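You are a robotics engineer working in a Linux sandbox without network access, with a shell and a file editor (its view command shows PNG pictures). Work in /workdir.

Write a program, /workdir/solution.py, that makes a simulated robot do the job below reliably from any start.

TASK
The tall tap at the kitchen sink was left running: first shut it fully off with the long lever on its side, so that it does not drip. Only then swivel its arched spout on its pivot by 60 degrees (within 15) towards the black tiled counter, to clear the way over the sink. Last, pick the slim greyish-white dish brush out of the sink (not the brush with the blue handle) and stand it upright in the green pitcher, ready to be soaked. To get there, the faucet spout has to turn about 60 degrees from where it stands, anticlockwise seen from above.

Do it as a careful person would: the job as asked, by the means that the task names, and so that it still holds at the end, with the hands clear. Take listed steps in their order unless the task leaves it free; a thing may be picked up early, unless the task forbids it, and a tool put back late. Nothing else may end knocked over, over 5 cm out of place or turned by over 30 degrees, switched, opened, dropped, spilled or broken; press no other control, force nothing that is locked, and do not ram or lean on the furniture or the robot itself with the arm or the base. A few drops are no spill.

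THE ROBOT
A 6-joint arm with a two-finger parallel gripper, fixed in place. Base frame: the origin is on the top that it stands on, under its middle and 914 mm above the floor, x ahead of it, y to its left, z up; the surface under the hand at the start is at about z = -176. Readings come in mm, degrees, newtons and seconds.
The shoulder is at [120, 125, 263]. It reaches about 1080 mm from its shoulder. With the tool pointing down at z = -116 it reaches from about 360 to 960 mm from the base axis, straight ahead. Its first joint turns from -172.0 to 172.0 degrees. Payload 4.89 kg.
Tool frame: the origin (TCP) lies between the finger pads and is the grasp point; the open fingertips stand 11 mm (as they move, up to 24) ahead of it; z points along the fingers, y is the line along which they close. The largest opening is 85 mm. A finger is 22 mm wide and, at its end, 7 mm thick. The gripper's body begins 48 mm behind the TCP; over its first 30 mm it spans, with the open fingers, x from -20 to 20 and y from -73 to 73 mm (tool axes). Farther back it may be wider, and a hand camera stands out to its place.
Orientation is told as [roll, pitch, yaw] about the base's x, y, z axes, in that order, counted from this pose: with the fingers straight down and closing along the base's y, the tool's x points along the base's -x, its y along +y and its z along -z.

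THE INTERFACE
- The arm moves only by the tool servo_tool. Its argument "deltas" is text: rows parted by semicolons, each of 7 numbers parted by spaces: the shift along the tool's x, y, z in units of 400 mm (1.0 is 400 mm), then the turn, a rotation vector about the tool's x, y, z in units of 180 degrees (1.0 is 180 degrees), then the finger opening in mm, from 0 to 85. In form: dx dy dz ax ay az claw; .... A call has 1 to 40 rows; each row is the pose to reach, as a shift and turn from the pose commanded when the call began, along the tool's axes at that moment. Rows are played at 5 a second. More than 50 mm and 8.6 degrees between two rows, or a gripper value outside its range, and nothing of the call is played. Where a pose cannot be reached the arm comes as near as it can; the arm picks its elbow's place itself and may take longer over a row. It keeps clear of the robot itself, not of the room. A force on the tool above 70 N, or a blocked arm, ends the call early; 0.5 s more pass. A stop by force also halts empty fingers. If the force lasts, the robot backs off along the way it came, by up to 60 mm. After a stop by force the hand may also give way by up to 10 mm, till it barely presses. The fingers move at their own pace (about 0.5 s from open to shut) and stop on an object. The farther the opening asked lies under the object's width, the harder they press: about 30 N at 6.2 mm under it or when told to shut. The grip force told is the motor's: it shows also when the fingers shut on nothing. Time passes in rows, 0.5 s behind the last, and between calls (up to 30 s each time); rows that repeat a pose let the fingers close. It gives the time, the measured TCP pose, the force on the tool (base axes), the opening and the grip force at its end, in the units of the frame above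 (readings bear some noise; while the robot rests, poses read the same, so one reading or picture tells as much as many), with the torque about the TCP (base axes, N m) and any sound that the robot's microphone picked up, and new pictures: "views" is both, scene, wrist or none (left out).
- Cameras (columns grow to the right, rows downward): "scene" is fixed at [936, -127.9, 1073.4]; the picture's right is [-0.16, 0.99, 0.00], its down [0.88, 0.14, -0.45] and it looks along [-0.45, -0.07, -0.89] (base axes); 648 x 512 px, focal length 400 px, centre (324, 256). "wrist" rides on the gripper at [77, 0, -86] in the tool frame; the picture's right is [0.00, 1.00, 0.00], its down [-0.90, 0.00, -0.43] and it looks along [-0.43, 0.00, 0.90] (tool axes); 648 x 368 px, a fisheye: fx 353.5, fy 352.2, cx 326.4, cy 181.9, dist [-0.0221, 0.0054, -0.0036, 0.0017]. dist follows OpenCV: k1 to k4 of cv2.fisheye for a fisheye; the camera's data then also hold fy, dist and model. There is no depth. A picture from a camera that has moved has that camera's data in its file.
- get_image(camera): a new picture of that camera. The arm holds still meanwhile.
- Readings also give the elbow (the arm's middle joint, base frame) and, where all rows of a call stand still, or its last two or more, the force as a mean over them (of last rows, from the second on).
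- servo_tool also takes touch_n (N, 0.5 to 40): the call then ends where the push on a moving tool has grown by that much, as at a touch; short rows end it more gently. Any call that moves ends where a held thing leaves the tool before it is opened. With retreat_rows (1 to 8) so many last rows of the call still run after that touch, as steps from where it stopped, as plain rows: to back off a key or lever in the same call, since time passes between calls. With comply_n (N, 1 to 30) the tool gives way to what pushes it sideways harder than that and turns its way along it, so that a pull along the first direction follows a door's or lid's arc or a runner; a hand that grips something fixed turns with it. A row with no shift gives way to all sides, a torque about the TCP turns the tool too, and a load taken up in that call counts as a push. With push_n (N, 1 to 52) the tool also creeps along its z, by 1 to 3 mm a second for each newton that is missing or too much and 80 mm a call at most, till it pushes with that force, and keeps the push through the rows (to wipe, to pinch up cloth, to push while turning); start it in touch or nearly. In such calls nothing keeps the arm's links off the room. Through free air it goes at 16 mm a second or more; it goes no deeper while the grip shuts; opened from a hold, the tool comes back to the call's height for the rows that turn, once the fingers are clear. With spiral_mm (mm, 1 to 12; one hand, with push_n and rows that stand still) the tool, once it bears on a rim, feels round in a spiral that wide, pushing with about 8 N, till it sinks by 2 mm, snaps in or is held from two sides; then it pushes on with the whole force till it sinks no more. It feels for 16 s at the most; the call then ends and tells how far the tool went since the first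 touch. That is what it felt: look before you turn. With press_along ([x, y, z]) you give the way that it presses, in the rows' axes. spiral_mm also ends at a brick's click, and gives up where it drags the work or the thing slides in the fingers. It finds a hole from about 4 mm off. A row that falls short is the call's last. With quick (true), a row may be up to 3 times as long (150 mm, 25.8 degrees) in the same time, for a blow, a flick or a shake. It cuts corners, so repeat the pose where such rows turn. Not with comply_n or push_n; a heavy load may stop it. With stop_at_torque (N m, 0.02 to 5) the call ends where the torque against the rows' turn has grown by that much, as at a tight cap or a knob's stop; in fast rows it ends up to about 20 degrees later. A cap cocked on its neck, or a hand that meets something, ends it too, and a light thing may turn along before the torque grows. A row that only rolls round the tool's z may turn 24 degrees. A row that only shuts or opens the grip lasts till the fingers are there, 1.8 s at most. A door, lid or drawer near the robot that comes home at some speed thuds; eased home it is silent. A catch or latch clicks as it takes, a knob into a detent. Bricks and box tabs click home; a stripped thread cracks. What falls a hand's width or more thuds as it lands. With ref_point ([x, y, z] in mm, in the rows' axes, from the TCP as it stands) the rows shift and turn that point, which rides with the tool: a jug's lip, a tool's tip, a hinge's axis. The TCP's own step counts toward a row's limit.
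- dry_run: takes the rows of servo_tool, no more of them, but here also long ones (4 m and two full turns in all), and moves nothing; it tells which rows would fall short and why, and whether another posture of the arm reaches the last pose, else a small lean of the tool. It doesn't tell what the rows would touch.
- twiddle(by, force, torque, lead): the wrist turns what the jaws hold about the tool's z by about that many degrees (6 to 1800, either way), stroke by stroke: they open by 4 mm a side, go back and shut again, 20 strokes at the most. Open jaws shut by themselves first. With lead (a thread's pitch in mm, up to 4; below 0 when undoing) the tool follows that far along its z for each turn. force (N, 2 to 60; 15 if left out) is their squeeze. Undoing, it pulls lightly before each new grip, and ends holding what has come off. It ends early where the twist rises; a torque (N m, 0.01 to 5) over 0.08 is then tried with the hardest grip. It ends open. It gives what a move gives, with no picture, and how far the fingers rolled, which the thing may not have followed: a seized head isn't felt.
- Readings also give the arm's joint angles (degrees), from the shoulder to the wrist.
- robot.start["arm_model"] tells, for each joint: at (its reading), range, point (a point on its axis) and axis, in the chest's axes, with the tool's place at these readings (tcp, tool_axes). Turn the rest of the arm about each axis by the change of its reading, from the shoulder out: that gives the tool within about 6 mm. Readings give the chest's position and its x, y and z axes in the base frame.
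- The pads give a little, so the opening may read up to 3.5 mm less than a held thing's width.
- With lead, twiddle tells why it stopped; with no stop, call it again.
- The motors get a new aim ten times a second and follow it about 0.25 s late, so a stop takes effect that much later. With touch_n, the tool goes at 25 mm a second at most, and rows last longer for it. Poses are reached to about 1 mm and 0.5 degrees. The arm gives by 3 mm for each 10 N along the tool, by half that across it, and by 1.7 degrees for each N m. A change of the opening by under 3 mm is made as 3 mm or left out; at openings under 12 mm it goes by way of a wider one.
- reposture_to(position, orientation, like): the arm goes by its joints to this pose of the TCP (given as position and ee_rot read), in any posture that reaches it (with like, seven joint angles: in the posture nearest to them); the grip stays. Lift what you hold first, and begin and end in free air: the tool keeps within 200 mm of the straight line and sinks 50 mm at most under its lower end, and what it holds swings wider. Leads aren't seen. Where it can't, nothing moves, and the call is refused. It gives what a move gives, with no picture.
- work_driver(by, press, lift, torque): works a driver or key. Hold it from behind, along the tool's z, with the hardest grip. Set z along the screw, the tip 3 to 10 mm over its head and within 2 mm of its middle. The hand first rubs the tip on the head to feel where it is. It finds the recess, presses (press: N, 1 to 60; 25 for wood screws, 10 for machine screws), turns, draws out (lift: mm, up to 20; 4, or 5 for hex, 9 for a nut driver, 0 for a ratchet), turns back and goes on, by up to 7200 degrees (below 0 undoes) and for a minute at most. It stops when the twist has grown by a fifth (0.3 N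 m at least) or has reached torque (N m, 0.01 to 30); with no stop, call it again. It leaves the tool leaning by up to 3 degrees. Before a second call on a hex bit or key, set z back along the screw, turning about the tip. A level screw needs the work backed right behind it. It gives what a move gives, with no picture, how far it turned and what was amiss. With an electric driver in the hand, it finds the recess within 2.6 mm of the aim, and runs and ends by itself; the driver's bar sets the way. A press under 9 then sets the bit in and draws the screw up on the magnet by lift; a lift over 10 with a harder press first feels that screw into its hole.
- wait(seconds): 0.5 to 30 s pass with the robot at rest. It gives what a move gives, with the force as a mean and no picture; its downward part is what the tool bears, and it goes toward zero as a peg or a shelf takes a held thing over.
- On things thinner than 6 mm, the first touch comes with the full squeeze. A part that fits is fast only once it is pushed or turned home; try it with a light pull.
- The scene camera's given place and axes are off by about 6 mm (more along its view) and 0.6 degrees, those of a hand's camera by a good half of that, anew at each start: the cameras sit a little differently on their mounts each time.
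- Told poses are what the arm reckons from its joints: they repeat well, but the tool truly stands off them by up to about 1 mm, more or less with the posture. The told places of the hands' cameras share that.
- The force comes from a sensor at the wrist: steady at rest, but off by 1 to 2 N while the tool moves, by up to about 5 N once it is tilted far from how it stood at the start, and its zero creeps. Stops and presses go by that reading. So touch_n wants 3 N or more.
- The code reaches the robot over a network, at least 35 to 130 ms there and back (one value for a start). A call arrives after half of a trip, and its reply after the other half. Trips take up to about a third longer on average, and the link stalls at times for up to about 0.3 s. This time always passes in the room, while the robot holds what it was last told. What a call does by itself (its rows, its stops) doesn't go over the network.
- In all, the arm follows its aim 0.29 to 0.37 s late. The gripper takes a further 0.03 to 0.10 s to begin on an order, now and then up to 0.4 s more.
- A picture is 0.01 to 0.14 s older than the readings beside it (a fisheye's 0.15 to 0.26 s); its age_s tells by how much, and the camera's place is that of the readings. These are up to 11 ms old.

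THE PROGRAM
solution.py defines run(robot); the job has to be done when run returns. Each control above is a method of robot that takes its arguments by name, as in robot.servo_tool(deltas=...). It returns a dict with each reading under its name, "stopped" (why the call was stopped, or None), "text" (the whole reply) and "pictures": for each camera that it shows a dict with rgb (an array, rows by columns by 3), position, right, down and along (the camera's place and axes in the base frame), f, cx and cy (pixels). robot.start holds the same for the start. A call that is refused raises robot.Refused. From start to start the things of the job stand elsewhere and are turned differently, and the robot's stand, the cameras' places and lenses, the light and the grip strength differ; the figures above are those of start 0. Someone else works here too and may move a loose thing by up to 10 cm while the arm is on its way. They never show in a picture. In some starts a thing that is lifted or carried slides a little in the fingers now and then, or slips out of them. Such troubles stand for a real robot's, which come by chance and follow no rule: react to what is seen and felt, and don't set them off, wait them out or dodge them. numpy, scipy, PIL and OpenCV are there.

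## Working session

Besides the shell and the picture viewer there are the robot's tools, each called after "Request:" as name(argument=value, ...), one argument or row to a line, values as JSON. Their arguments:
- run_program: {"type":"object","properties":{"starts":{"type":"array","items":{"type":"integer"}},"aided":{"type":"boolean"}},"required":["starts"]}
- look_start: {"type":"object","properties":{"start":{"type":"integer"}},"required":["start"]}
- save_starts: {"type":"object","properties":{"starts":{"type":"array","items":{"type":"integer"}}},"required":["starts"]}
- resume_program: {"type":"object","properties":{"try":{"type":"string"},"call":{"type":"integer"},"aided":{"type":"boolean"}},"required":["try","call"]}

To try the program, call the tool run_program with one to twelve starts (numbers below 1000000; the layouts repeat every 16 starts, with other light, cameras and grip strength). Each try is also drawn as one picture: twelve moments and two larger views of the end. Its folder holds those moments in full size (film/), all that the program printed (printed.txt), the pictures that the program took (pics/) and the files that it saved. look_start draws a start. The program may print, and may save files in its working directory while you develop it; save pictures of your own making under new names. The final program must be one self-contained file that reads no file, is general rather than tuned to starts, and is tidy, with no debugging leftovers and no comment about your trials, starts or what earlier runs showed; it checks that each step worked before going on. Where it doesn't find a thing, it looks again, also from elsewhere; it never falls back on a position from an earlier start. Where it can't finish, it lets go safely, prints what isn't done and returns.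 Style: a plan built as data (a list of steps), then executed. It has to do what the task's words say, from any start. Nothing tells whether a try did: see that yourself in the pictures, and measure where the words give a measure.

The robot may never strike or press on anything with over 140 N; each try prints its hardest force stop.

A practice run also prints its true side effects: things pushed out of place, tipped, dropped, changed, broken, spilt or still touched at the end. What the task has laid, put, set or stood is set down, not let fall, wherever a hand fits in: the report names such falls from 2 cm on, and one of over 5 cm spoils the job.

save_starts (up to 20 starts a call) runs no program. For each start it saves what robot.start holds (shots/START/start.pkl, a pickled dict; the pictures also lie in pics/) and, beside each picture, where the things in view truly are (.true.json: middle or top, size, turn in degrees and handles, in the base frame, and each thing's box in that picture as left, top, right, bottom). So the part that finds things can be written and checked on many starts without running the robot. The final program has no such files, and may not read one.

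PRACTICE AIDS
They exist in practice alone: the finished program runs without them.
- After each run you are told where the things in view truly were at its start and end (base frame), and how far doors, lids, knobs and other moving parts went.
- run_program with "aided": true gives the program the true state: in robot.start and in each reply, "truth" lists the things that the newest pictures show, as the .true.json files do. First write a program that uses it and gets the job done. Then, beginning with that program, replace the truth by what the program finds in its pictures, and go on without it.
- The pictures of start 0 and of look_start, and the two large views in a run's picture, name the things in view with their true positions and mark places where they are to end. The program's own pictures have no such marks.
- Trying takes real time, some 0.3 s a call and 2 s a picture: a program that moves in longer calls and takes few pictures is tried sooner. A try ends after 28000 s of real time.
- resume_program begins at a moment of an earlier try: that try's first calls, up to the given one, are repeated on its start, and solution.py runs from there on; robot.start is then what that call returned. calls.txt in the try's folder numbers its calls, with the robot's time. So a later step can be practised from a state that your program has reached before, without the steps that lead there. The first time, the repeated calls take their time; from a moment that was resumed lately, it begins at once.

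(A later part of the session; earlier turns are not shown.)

```bash
cd /workdir; ls; ls dev; sh dev/sm.sh 022 | head -150
```

```text
dev
pics
runs
shots
solution.py
start0
b1.py
b2.py
base.py
build.sh
cache.py
cands.pkl
chk.py
clear.py
close.pkl
close.py
close2.pkl
close2.py
d1.py
d2.py
d3.py
d4.py
data.pkl
data.py
dv.py
e1.py
e2.py
e3.py
e4.py
ed.py
exp.py
exp1.py
exp2.py
exp2b.py
exp3.py
fb.py
h1.py
k0.pkl
kin.py
l1.py
l2.py
lib.py
logwrap.py
mk.sh
o1.py
p1.py
parts
probe1.py
probe2.py
probe3.py
q1.py
quiet.py
r1.py
r2.py
r3.py
r4.py
r5.py
r6.py
r7.py
sim.py
sm.sh
sol.py
sol_old.py
states.pkl
survey1.py
t1.py
t10.py
t11.py
t12.py
t13.py
t14.py
t15.py
t16.py
t17.py
t18.py
t2.py
t3.py
t4.py
t5.py
t6.py
t7.py
t8.py
t9.py
v1.py
v2.py
v3.py
v4.py
v5.py
v6.py
== 022_start120 1 !! dry ["would fall short: row 1, 2, 3, 4, 5, 6, 7, 8 (row 1: the arm would meet the robot's body; short by 12.0 mm and 0.0 degrees; no cl|2 !! dry ["would fall short: row 1, 2, 3, 4, 5, 6, 7, 8 (row 1: the arm would meet the robot's body; short by 11.0 mm and 0.0 degrees; anoth|3 !! dry ["would fall short: row 1, 2, 3, 4, 5, 6, 7, 8, 9 (row 1: the arm would meet the robot's body; short by 9.0 mm and 0.0 degrees; ano|4 !! dry ["would fall short: row 2, 3, 4, 5, 6, 7, 8, 9, 10 (row 2: the arm would meet the robot's body; short by 17.0 mm and 0.0 degrees; a|69 DROP [100.7 284.5 39.3]|70 !! ser ['heard: thud, thud']|71 pick up the brush: dropped|76 brush 0.78 [ 133.7 312. -174.8] [-77.7 -62.9 1.9] lead 0.51|80 brush 0.77 [ 133.7 312. -174.8] [-77.7 -62.9 1.9] lead 0.46|84 lying 0.96 0.46 [-2.] [0.5] -7.0|95 DROP [ 82.3 262.9 9.3]|96 !! ser ['heard: thud, thud']|97 make room for the hand at the brush's tail: dropped|102 brush 0.60 [ 141.9 327. -174.1] [-72.5 -68.8 1.6] lead 0.30|106 brush 0.67 [ 138.7 326.1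 -174.1] [-72.5 -68.8 1.6] lead 0.42|110 lying 0.92 0.49 [-0.5] [0.] -12.5|121 DROP [ 70.3 288. 38.8]|122 !! ser ['heard: thud, thud']|123 make room for the hand at the brush's tail: dropped|128 brush 0.57 [ 162. 327.7 -174. ] [-97.2 -23.3 1.3] lead 0.27|132 brush 0.68 [ 163.5 328.1 -174. ] [-97.2 -23.3 1.3] lead 0.42|136 lying 0.85 0.26 [-3.5] [0.] 16.5|148 held 0.81 [12.] [-0.2] [0.5]
== 022_start121 62 DROP [ 75.8 313.1 4.1]|63 !! ser ['heard: thud, thud']|64 pick up the brush: dropped|71 brush 0.85 [ 51.7 377.2 -171.5] [-50. -86.6 0.6] lead 0.49|75 brush 0.81 [ 51.7 377.2 -171.5] [-50. -86.6 0.6] lead 0.55|81 lying 0.94 0.32 [0.] [0.] -2.5|84 lying 0.88 0.41 [0.] [0.] 3.5|92 DROP [ 29.8 303.6 34.8]|93 !! ser ['heard: thud']|94 make room for the hand at the brush's tail: dropped|100 brush 0.53 [ 56.3 389.6 -170.9] [-87.9 -47.7 0.9] lead 0.14|104 brush 0.53 [ 58.1 386.8 -171. ] [-89.1 -45.4 1. ] lead 0.26|112 floor False True [ 0.3 0.4 -3. ]|117 DROP [-105.5 284. -0.2]|118 !! ser ['heard: thud, thud']|119 make room for the hand at the brush's tail: dropped|126 brush 0.46 [-174.5 386. -171.1] [100. 0. 2.2] lead 0.07|130 brush 0.33 [ 38.9 387.5 -171. ] [-99.8 -5.2 2. ] lead 0.10|134 brush 0.24 [ 45. 69.5 -171.2] [-100. 0. 2.2] lead 0.01|138 brush 0.26 [ 38.9 387.5 -171. ] [-99.8 -5.2 2. ] lead 0.02|142 brush 0.26 [ 38.9 387.5 -171. ] [-99.8 -5.2 2. ] lead 0.05|146 brush 0.22 [-249.1 88.7 -172.4] [95.1 30.9 0.3] lead 0.00|150 brush 0.44 [-174.1 373.4 -171.7] [99.8 5.2 2.5] lead 0.02|154 brush 0.34 [ 38.9 387.5 -171. ] [-99.8 -5.2 2. ] lead 0.06|158 brush 0.28 [-242.6 85.7 -172.2] [95.9 28.4 0.5] lead 0.05|162 brush 0.27 [-242.6 85.7 -172.2] [95.9 28.4 0.5] lead 0.02|166 brush 0.25 [ 38.9 387.5 -171. ] [-99.8 -5.2 2. ] lead 0.00|170 brush 0.25 [-242.6 85.7 -172.2] [95.9 28.4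 0.5] lead 0.04|172 NOT DONE: find the brush and the pitcher; make room for the hand at the brush's tai
== 022_start122 62 DROP [ 58.9 302.8 -17.1]|63 !! ser ['heard: thud']|64 pick up the brush: dropped|69 brush 0.57 [ 51.8 356.8 -172.5] [-25.9 -96.6 2.1] lead 0.24|73 brush 0.63 [ 54. 354.9 -172.6] [-28.4 -95.9 2.1] lead 0.33|80 lying 0.91 0.52 [0.] [0.] 2.0|88 DROP [ 74.4 314.1 37.7]|89 !! ser ['heard: thud, thud']|90 pick up the brush: dropped|95 brush 1.11 [ 89. 384.8 -171.1] [ -5.2 -99.9 1.1] lead 0.78|99 brush 1.12 [ 89.1 386.3 -171.1] [ -5.2 -99.9 1. ] lead 0.81|105 floor False True [ 0.9 0.1 -3. ]|110 DROP [106.7 235.4 -24.8]|111 !! ser ['heard: thud']|112 make room for the hand at the brush's tail: dropped|117 brush 0.97 [ 135.9 389.6 -170.9] [-18.2 -98.3 0.8] lead 0.62|121 brush 0.98 [ 135.6 388.1 -171. ] [-18.2 -98.3 0.9] lead 0.67|127 floor False True [-0.3 -0.2 -2.9]|147 brush 0.46 [ 29.7 300.2 -175.4] [-99.9 0.1 3.2] lead 0.28|151 brush 0.46 [ 29.7 300.2 -175.4] [-99.9 0.1 3.2] lead 0.26|155 lying 0.92 0.37 [4.] [-0.5] 21.5|158 lying 0.72 0.08 [-0.5] [0.5] -10.0|167 held 0.77 [13.] [0.2] [-0.5]|219 floor False True [-0.3 1.5 3.5]|228 brush 0.30 [ 29.6 301.6 -175.4] [-99.9 -0.3 3.2] lead 0.16|232 brush 0.20 [ 29.6 301.6 -175.4] [-99.9 -0.3 3.2] lead 0.01|236 brush 0.28 [ 55.5 300.5 -175.4] [-100. 0. 2.9] lead 0.06|240 brush 0.35 [ 55.5 300.5 -175.4] [-100. 0. 2.9] lead 0.12|244 brush 0.36 [ 55.5 300.5 -175.4] [-100. 0. 2.9] lead 0.17|251 lying 0.90 0.32 [-0.5] [0.] -1.5|260 held 0.66 [52.] [-0.2] [-1.5]
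== 022_start123 61 DROP [ 58.4 322. 25.4]|62 !! ser ['heard: thud, thud']|63 pick up the brush: dropped|68 brush 0.72 [ 57.1 377.6 -171.5] [-23.3 -97.2 1.2] lead 0.40|72 brush 0.86 [ 55.7 378. -171.5] [-23.3 -97.2 1.2] lead 0.54|76 lying 0.94 0.50 [0.5] [1.] -2.5|79 lying 0.89 0.28 [-0.5] [0.] -17.0|87 DROP [ 76.8 323.1 37.4]|88 !! ser ['heard: thud, thud']|89 make room for the hand at the brush's tail: dropped|96 brush 0.61 [ 55.9 365.7 -172.1] [-86.6 -50. 1.4] lead 0.29|102 brush 0.63 [ 57. 366.2 -172.1] [-87.9 -47.7 1.4] lead 0.32|108 floor False True [ 0.1 0.4 -2.7]|113 DROP [-58.3 332.9 72.9]|114 !! ser ['heard: thud']|115 make room for the hand at the brush's tail: dropped|121 brush 0.68 [ 122.1 348.9 -173. ] [-93.4 -35.8 1.2] lead 0.31|125 brush 0.75 [ 124. 349.9 -172.9] [-94.3 -33.4 1.2] lead 0.37|140 floor False True [ 0.3 -0.1 2.5]|149 brush 0.61 [ 160.5 305. -175.2] [-100. 0. 2.2] lead 0.41|153 brush 0.71 [ 160.5 305. -175.2] [-100. 0. 2.2] lead 0.46|169 held 0.79 [19.] [-0.2] [0.]
== 022_start124 61 DROP [119.8 293.5 -17.9]|62 !! ser ['heard: thud']|63 pick up the brush: dropped|70 brush 1.17 [ 95.9 334.9 -173.7] [ 7.8 -99.6 3.2] lead 0.62|74 brush 1.10 [ 95.9 334.9 -173.7] [ 7.8 -99.6 3.2] lead 0.58|89 DROP [ 94.5 320.1 62.3]|90 !! ser ['heard: thud, thud']|91 pick up the brush: dropped|97 brush 1.10 [ 67.4 356.5 -172.6] [ 13. -99.1 2.3] lead 0.72|101 brush 1.10 [ 67.4 356.5 -172.6] [ 13. -99.1 2.3] lead 0.80|108 lying 0.93 0.39 [0.] [0.] -3.5|116 DROP [ 67.2 297.8 -17.2]|117 !! ser ['heard: thud, thud']|118 pick up the brush: dropped|123 brush 0.79 [ 73.7 366.6 -172.1] [-15.6 -98.8 1.8] lead 0.40|127 brush 0.77 [ 73.7 366.6 -172.1] [-15.6 -98.8 1.8] lead 0.48|144 floor False True [ 0.1 -0.9 3.6]|153 brush 0.50 [ 30.1 298.6 -175.5] [-99.9 0.5 3.2] lead 0.32|157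 brush 0.49 [ 30.1 298.6 -175.5] [-99.9 0.5 3.2] lead 0.27|161 lying 0.95 0.54 [-1.] [1.] -5.0|164 lying 0.78 0.57 [-1.] [0.5] 1.0|167 floor False True [ 2.7 -0.1 2.7]|173 held 0.86 [10.] [-0.2] [0.5]|183 held 0.98 [7.] [0.2] [0.]
== 022_start125 61 DROP [ 82.6 290.9 -40.3]|62 !! ser ['heard: thud']|63 pick up the brush: dropped|68 brush 0.69 [ 102. 335.5 -173.6] [-33.4 -94.2 2.8] lead 0.32|72 brush 0.75 [ 103.4 335. -173.7] [-33.4 -94.2 2.9] lead 0.40|87 DROP [ 90. 294.3 -37.8]|88 !! ser ['heard: thud']|89 pick up the brush: dropped|94 brush 0.62 [ 28.8 358.8 -172.4] [-13. -99.1 2.2] lead 0.31|98 brush 0.68 [ 26.7 354.5 -172.7] [-13. -99.1 2.3] lead 0.31|105 lying 0.96 0.41 [0.5] [0.5] 0.5|114 DROP [ 36.1 313.2 28.7]|115 !! ser ['heard: thud, thud']|116 pick up the brush: dropped|123 brush 0.83 [ 77.2 368.6 -171.9] [-20.8 -97.8 1.7] lead 0.50|127 brush 0.81 [ 77.2 368.6 -171.9] [-20.8 -97.8 1.7] lead 0.49|146 floor False True [0.2 1.5 2.7]|153 brush 0.54 [ 30. 292.9 -175.8] [-99.9 -0.1 3.3] lead 0.38|157 brush 0.50 [ 30. 292.9 -175.8] [-99.9 -0.1 3.3] lead 0.26|161 lying 0.92 0.40 [-0.5] [-1.] -3.5|164 lying 0.87 0.52 [-0.5] [0.5] 1.0|167 floor False True [ 0. -0.3 2.6]|173 held 0.89 [17.] [0.] [0.]
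== 022_start126 62 !! ser ['stopped in row 4: the held thing left the tool; ']|62 pick up the brush: the hand did not get where it was sent (stopped in row 4: the held thing left the tool; the commanded pose is now the |67 brush 1.02 [ 98.8 342.2 -173.3] [ -5.2 -99.8 2.9] lead 0.54|71 brush 1.00 [ 98.8 342.2 -173.3] [ -5.2 -99.8 2.9] lead 0.58|84 !! ser ['stopped in row 5: the held thing left the tool; ']|84 pick up the brush: the hand did not get where it was sent (stopped in row 5: the held thing left the tool; the commanded pose is now the |89 brush 1.04 [ 113.6 344.2 -173.2] [-10.4 -99.4 2.8] lead 0.54|93 brush 1.04 [ 113.6 344.2 -173.2] [-10.4 -99.4 2.8] lead 0.62|108 DROP [137.4 301.6 12.9]|109 !! ser ['heard: thud, thud']|110 pick up the brush: dropped|115 brush 0.85 [ 166.3 350.7 -172.9] [-43. -90.2 1.9] lead 0.53|119 brush 0.91 [ 165.6 352.7 -172.8] [-43. -90.2 1.9] lead 0.63|132 !! ser ['stopped in row 5: the held thing left the tool; ']|132 pick up the brush: the hand did not get where it was sent (stopped in row 5: the held thing left the tool; the commanded pose is now the|137 brush 0.89 [ 166.3 350.7 -172.9] [-43. -90.2 1.9] lead 0.54|141 brush 0.90 [ 165.6 352.7 -172.8] [-43. -90.2 1.9] lead 0.61|156 DROP [154.8 306.7 -20.1]|157 !! ser ['heard: thud, thud']|158 pick up the brush: dropped|163 brush 1.04 [ 154.1 348. -173. ] [-70.7 -70.7 0.8] lead 0.75|167 brush 1.01 [ 154.1 348. -173. ] [-70.7 -70.7 0.8] lead 0.68|180 !! ser ['stopped in row 5: the held thing left the tool; ']|
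== 022_start135 42 pitcher 0.56 [196. 315. 0.]|52 floor False True [ 0.3 1. -2.9]|56 !! ser ['heard: thud', 'stopped in row 5: the held thing left the tool; ']|56 make room for the hand at the brush's tail: the hand did not get where it was sent (stopped in row 5: the held thing left the tool; the c|61 brush 1.00 [ 95.2 357.1 -172.5] [ 15.6 -98.7 2.2] lead 0.63|61 pitcher 0.60 [195. 315. 0.]|65 brush 1.03 [ 93.5 358.3 -172.5] [ 15.6 -98.7 2.2] lead 0.72|71 floor False True [ 0.4 0.5 -3.2]|77 DROP [100.5 193.5 -26.7]|78 !! ser ['heard: thud']|79 make room for the hand at the brush's tail: dropped|84 brush 0.67 [ -52.7 325.1 -174.2] [ 56.6 -82.4 2.5] lead 0.36|84 pitcher 0.54 [198. 318. 0.]|88 brush 0.65 [ -52.7 325.1 -174.2] [ 56.6 -82.4 2.5] lead 0.37|95 lying 0.91 0.51 [-1.] [0.] -4.5|103 DROP [-23.5 298. 1.8]|104 !! ser ['heard: thud']|105 pick up the brush: dropped|110 brush 0.61 [ -54.6 386.4 -171. ] [ 30.9 -95.1 0.7] lead 0.23|110 pitcher 0.52 [200. 319. 0.]|114 brush 0.60 [ -54.6 386.4 -171. ] [ 30.9 -95.1 0.7] lead 0.27|123 !! ser ['stopped in row 5: the held thing left the tool; ']|123 make room for the hand at the brush's tail: the hand did not get where it was sent (stopped in row 5: the held thing left the tool; the |128 brush 0.61 [ -55.1 387.8 -171. ] [ 30.9 -95.1 0.7] lead 0.25|128 pitcher 0.53 [200. 318. 0.]|132 brush 0.58 [ -55.1 387.8 -171. ] [ 30.9 -95.1 0.7] lead 0.27|143 DROP [-39. 285.7 65.9]|144 !! ser ['heard: thud, thud']|145 make room for the hand at the brush's tail
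```

```bash
cd /workdir/dev; wc -l parts/*; cat parts/70_brush.py parts/80_plan.py
```

```text
   62 parts/10_geometry.py
   62 parts/20_shapes.py
  274 parts/30_views.py
  233 parts/35_things.py
   83 parts/40_arm.py
  237 parts/50_motion.py
  161 parts/60_tap.py
  223 parts/70_brush.py
   67 parts/80_plan.py
 1402 total
# ---------------------------------------------------------------- steps with the brush

OVER_BASIN = [looking(eye, target, -Y) for eye, target in (
    ((60, 270, 520), (20, 255, -100)), ((60, 250, 280), (60, 250, -170)), ((40, 170, 260), (40, 240, -170)),
    ((-110, 270, 260), (-110, 250, -170)), ((60, 350, 260), (60, 260, -170)), ((220, 250, 280), (190, 250, -170)))]
# How far the camera stands short of the pitcher, how high, and by how many degrees it looks aside.
PITCHER_LOOKOUTS = [(280, 300, -20), (280, 300, 20), (190, 400, -24), (190, 400, 24), (370, 340, -20)]
BRUSH_OPENING, HOVER = 32.0, 225.0
# A grip is its distance from the tail, the fingers' tilt towards the head and their lean to the side.
# With a tilt past 90 degrees, the hand is turned round so that its camera is on the tail's side.
STANDING_GRIPS = [(45, 15, 0), (60, 15, 0), (45, 10, 0), (30, 15, 0)]
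SHIFTING_GRIPS = [(distance, turn + tilt, lean) for lean in (0, 12, -12) for tilt in (0, 15, -15, 28, -28)
                  for distance in (180, 150, 205, 115, 80, 45, 20) for turn in (0, 180)]
LAYING_PLACES = [Brush.lying(np.array([x, y, 0.0]), heading(azimuth))
                 for azimuth, y in ((180, 300), (-160, 320), (-135, 330), (-90, 330))
                 for x in (30, 0, 60, -30, 100, 160, 220, 280)]


def gripped(distance, tilt):
    """The brush in the tool's frame when the fingertips have taken it off the floor."""
    direction = heading(0, -tilt)
    return Brush((19.3 + 11 * abs(np.tan(np.radians(tilt)))) * Z - distance * direction, direction, np.zeros(3))


def holding(held, tip, direction, fingers):
    """The pose that brings the held brush's tip to that place, with the brush and the fingers pointing as given."""
    axes = tool_axes(direction, fingers) @ tool_axes(held.direction, Z).T
    return tip - axes @ held.tip, axes


def brush_grip(brush, distance, tilt, lean):
    return holding(gripped(distance, tilt), brush.at(BRUSH_LENGTH), brush.direction, spin(brush.direction, lean) @ -Z)


def column(pose):
    """Poses from the hovering height straight down to this one."""
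    return through([shifted(pose, HOVER * Z), pose], 45)[::-1]


def still_held(rig):
    """Whether the fingers are still shut on something as thick as the rod; forgets the brush if not."""
    if not 7 < rig.reading["opening"] < 17:
        rig.held = None
    return rig.held is not None


def find_things(rig):
    rig.brush, rig.standing = None, False
    sightings = [[(0.6, lay_down(rig))]] if still_held(rig) else []     # having laid it counts like one view
    rig.pitcher, views = None, []
    for view in rig.views_from(OVER_BASIN):
        views.append(view)
        sightings.append(brush_sightings(rig.kitchen, view))
        rig.brush, lead = likeliest_brush(sightings)
        pitcher = find_pitcher(rig.kitchen, views[-2:])
        rig.pitcher = pitcher or rig.pitcher
        rig.standing = bool(pitcher and lead < 0.25 and rod_stands_in(rig.kitchen, view, pitcher))
        if len(views) > 1 and pitcher and (rig.standing or lead > 0.15):
            break


def things_are_found(rig):
    return bool(rig.pitcher and (rig.brush or rig.standing))


def touch_floor(rig, pose):
    """Lowers the hand to a pose at the basin's floor, and leaves it just short of touching."""
    early = rig.feel(shifted(pose, 10 * Z), step=5, force=5)
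    touched = early or rig.feel(shifted(pose, -8 * Z), step=1.5, force=4)
    note('floor', early, touched, rig.pose[0] - pose[0])
    rig.move(shifted(rig.pose, 2.5 * Z) if touched else pose)
    return not early


def take(rig, distance, tilt, lean):
    """Takes the lying brush with that grip and lifts it out of the basin."""
    rig.travel(shifted(brush_grip(rig.brush, distance, tilt, lean), HOVER * Z), BRUSH_OPENING)
    for height in (80, 0):
        if distance < 100 and abs(tilt) < 90:
            rig.brush = refind_lying_brush(rig.kitchen, rig.look(), rig.brush)
        if rig.brush is None:
            raise Trouble("the brush no longer lies where it was seen")
        grip = brush_grip(rig.brush, distance, tilt, lean)
        if rig.feel(shifted(grip, 80 * Z), step=5, force=5) or not height and not touch_floor(rig, grip):
            raise Trouble("the hand met something on its way to the brush")
    rig.held = gripped(distance, tilt)
    rig.held.aside, rig.brush = rig.brush.aside @ rig.pose[1], None
    rig.set_opening(0)
    if not still_held(rig):
        rig.set_opening(BRUSH_OPENING)
        raise Trouble("the brush is not between the fingers")
    rig.move(shifted(rig.pose, 30 * Z), step=8)
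    rig.rise()


def best_grip(rig, brush, grips, least=8.0):
    """The first of these grips that leaves the hand enough room at the lying brush, or None."""
    return rig.roomiest(grips, lambda grip: column(brush_grip(brush, *grip)), wanted=12, least=least,
                        opening=BRUSH_OPENING, loaded=False)


def lay_down(rig):
    """Lays the held brush where its tail can be reached, clear of the drain, lets go and tells where it lies."""
    places = (place for place in LAYING_PLACES if np.linalg.norm(place.at(BRUSH_LENGTH - 25) - DRAIN) > 80
              and best_grip(rig, place, STANDING_GRIPS[:1], least=16))
    poses = (holding(rig.held, place.tip, place.direction, spin(place.direction, lean) @ -Z)
             for place in places for lean in (0, 10, -10))
    pose = rig.roomiest(poses, column, wanted=20)
    if pose is None:
        raise Trouble("there is no room to lay the brush down")
    rig.travel(shifted(pose, HOVER * Z))
    touch_floor(rig, pose)
    laid, rig.held = rig.held.carried_by(rig.pose), None
    rig.set_opening(BRUSH_OPENING)
    rig.rise()
    return Brush.lying(laid.tail, laid.direction, laid.aside)


def shift_brush(rig):
    grip = best_grip(rig, rig.brush, SHIFTING_GRIPS, least=2)
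    if grip is None:
        raise Trouble("there is no room for the hand at the brush")
    take(rig, *grip)
    find_things(rig)


def tail_is_free(rig):
    return bool(rig.standing or rig.brush and best_grip(rig, rig.brush, STANDING_GRIPS))


def pick_up_brush(rig):
    take(rig, *best_grip(rig, rig.brush, STANDING_GRIPS))


def brush_is_held(rig):
    """Checks the grip by the opening and by a picture, which also tells how the brush now hangs."""
    if not still_held(rig):
        return False
    held = measure_held_brush(rig.kitchen, rig.look(), rig.pose, rig.held)
    rig.held = held or rig.held
    return still_held(rig) and held is not None


def refind_pitcher(rig):
    """Looks at the pitcher once more, past the side of the held brush."""
    def lookout(back, height, aside):
        eye = np.array([rig.pitcher.centre[0] - back, 290, height])
        return looking(eye, eye + spin(Z, aside) @ (rig.pitcher.centre + 70 * Z - eye), -X)

    lookouts = [lookout(*place) for place in PITCHER_LOOKOUTS]
    for view in rig.views_from([pose for pose in lookouts if rig.clearance([pose], over_basin=True) > 25]):
        pitcher = find_pitcher(rig.kitchen, [view])
        if pitcher:
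            return pitcher
    raise Trouble("the pitcher is not seen")


def way_out(pose):
    """The stops on the open hand's way from the standing brush: back, and up past its tail."""
    return [backed(pose, 70), shifted(backed(pose, 70), 150 * Z)]


def way_into_pitcher(rig):
    """Poses with the brush's head over the pitcher, within its mouth and on its floor."""
    def way(option):
        azimuth, slant = option
        ahead, centre = heading(azimuth), rig.pitcher.centre
        tips = (centre + 55 * Z, centre - 50 * Z, centre + PITCHER_FLOOR * Z - 1.6 * slant * ahead)
        return [holding(rig.held, tip, heading(azimuth, 90 + slant), ahead) for tip in tips]

    def in_and_out(option):
        stops = way(option)
        return through([*stops, *way_out(stops[-1])], 40)

    options = [(azimuth, slant) for slant in (8, 12, 16) for azimuth in (-15, 0, -30, 15, -45, 30, -60, 45, -75)]
    option = rig.roomiest(options, in_and_out, wanted=28, least=10, loaded=False)
    if option is None:
        raise Trouble("there is no room for the hand over the pitcher")
    return way(option)


def lower_brush(rig):
    if not still_held(rig):
        raise Trouble("the brush has slipped out of the fingers")
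    rig.pitcher = refind_pitcher(rig)
    rig.travel(way_into_pitcher(rig)[0])
    if not brush_is_held(rig):
        raise Trouble("the brush is not seen between the fingers")
    over, within, seated = way_into_pitcher(rig)
    rig.travel(over)
    if not rig.feel(within, shifted(seated, 12 * Z), step=5, force=4):
        rig.feel(shifted(seated, -12 * Z), step=1.5, force=3)


def brush_is_seated(rig):
    """Whether the head was felt to land on the pitcher's floor, which lies higher than the basin's."""
    if not (rig.reading["stopped"] and still_held(rig)):
        return False
    offset = rig.held.carried_by(rig.pose).tip - rig.pitcher.centre - PITCHER_FLOOR * Z
    note('seated', offset)
    if np.hypot(*offset[:2]) > 40 or not -6 < offset[2] < 45:
        return False
    # An early landing is right if the rod has slid down between the pads, and wrong if the pitcher has moved.
    return mouth_is_at(rig.kitchen, rig.look(), rig.pitcher) or offset[2] < 6


def let_go(rig):
    rig.held = None
    rig.set_opening(45)
    back, up = way_out(rig.pose)
    rig.move(back, step=10)
    rig.move(up)


def brush_stands(rig):
    centre = rig.pitcher.centre
    for view in rig.views_from([looking(centre + offset, centre, -Y) for offset in ((-130, 0, 380), (-200, 60, 360))]):
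        pitcher = find_pitcher(rig.kitchen, [view])
        if pitcher and rod_stands_in(rig.kitchen, view, pitcher):
            return True
    return False


# ---------------------------------------------------------------- the plan

# A step is tried until its check passes. When its tries are used up, the plan goes back to the
# step named by back_to, if there is one. A step whose skip_if holds is not needed.
Step = namedtuple("Step", "name action check tries back_to skip_if", defaults=(1, None, lambda rig: False))
SETBACKS = 6


def make_plan():
    search = "find the brush and the pitcher"
    with_brush = dict(back_to=search, skip_if=lambda rig: rig.standing)
    return [
        Step("find the sink and its tap", find_sink, sink_is_found, tries=2),
        Step("shut the tap with its lever", shut_tap, tap_is_shut, tries=3),
        Step("swivel the spout by 60 degrees", swivel_spout, spout_is_turned, tries=3),
        Step(search, find_things, things_are_found, tries=2),
        Step("make room for the hand at the brush's tail", shift_brush, tail_is_free,
             back_to=search, skip_if=tail_is_free),
        Step("pick up the brush", pick_up_brush, brush_is_held, **with_brush),
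        Step("set the brush down in the pitcher", lower_brush, brush_is_seated, tries=3, **with_brush),
        Step("leave the brush standing in the pitcher", let_go, brush_stands, **with_brush),
    ]


def guarded(rig, function, name):
    """The function's result, or None after printing what went wrong."""
    try:
        return function(rig)
    except (Trouble, rig.robot.Refused) as trouble:
        print(f"{name}: {trouble}")
        return None


def carry_out(rig, step):
    for _ in range(step.tries):
        guarded(rig, step.action, step.name)
        if guarded(rig, step.check, step.name):
            return True
    return False


def withdraw(rig):
    """Puts down what is held and takes the hand out of the basin."""
    if still_held(rig):
        guarded(rig, lay_down, "put the brush back")
    if still_held(rig):
        rig.feel(shifted(rig.pose, -450 * Z), step=5, force=4)
        rig.held = None
        rig.set_opening(BRUSH_OPENING)
    if sink_is_found(rig):
        rig.travel(OVER_SINK[0], 85)


def run(robot):
    rig, plan = Rig(robot), make_plan()
    names, index, setbacks = [step.name for step in plan], 0, 0
    while index < len(plan):
        step = plan[index]
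        if step.skip_if(rig) or carry_out(rig, step):
            print(f"done: {step.name}")
            index += 1
        elif step.back_to and setbacks < SETBACKS:
            index, setbacks = names.index(step.back_to), setbacks + 1
        else:
            guarded(rig, withdraw, "withdraw")
            print("NOT DONE: " + "; ".join(names[index:]))
            return
```

```bash
cd /workdir; cat runs/022_start126/notes.txt 2>/dev/null | cut -c1-220 | tail -60; ls runs | tail -12
```

```text
119 done: make room for the hand at the brush's tail
119 roomiest 15 (60, 15, 0)
120 roomiest 12 
123 lying 1.00 0.82 [-0.5] [0.] -3.0
126 lying 1.00 0.68 [0.] [0.5] 0.5
129 floor False True [ 0.9  0.3 -1.2]
132 !! ser ['stopped in row 5: the held thing left the tool; the commanded pose is now the measured one']
132 pick up the brush: the hand did not get where it was sent (stopped in row 5: the held thing left the tool; the commanded pose is now the measured one)
134 roomiest 45 
137 brush 0.89 [ 166.3  350.7 -172.9] [-43.  -90.2   1.9] lead 0.54
137 pitcher 0.83 [252. 205.   0.]
138 roomiest 80 
141 brush 0.90 [ 165.6  352.7 -172.8] [-43.  -90.2   1.9] lead 0.61
141 pitcher 0.85 [252. 205.   0.]
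141 done: find the brush and the pitcher
141 roomiest 15 (60, 15, 0)
141 done: make room for the hand at the brush's tail
141 roomiest 15 (60, 15, 0)
142 roomiest 12 
145 lying 0.99 0.81 [0.5] [0.] -3.0
148 lying 0.98 0.61 [-0.5] [0.] 0.0
151 floor False True [-0.2 -0.3 -1.1]
156 DROP [154.8 306.7 -20.1]
157 !! ser ['heard: thud, thud']
158 pick up the brush: dropped
160 roomiest 45 
163 brush 1.04 [ 154.1  348.  -173. ] [-70.7 -70.7   0.8] lead 0.75
163 pitcher 0.87 [252. 204.   0.]
164 roomiest 80 
167 brush 1.01 [ 154.1  348.  -173. ] [-70.7 -70.7   0.8] lead 0.68
167 pitcher 0.87 [252. 205.   0.]
167 done: find the brush and the pitcher
167 roomiest 21 (60, 15, 0)
167 done: make room for the hand at the brush's tail
167 roomiest 21 (60, 15, 0)
168 roomiest 12 
171 lying 1.00 0.79 [-1.] [-0.5] -4.0
174 lying 0.97 0.57 [0.] [0.5] 0.0
177 floor False True [ 0.1  0.3 -0.6]
180 !! ser ['stopped in row 5: the held thing left the tool; the commanded pose is now the measured one']
180 pick up the brush: the hand did not get where it was sent (stopped in row 5: the held thing left the tool; the commanded pose is now the measured one)
182 roomiest 44 
185 brush 1.05 [ 155.2  349.1 -172.9] [-70.7 -70.7   0.8] lead 0.76
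185 pitcher 0.84 [252. 205.   0.]
186 roomiest 80 
189 brush 1.04 [ 155.2  349.1 -172.9] [-70.7 -70.7   0.8] lead 0.67
189 pitcher 0.86 [252. 205.   0.]
189 done: find the brush and the pitcher
189 roomiest 20 (60, 15, 0)
189 done: make room for the hand at the brush's tail
189 roomiest 20 (60, 15, 0)
190 roomiest 12 
193 lying 0.99 0.80 [0.] [-0.5] -3.5
196 lying 0.97 0.54 [0.] [0.] 5.5
199 floor False True [ 0.2 -0.1 -0.5]
204 DROP [123.2 282.2  36.3]
205 !! ser ['heard: thud, thud']
206 pick up the brush: dropped
208 roomiest 24 
211 NOT DONE: pick up the brush; set the brush down in the pitcher; leave the brush standing in the pitcher
021_start230
021_start243
021_start247
021_start37
022_start120
022_start121
022_start122
022_start123
022_start124
022_start125
022_start126
022_start135
```

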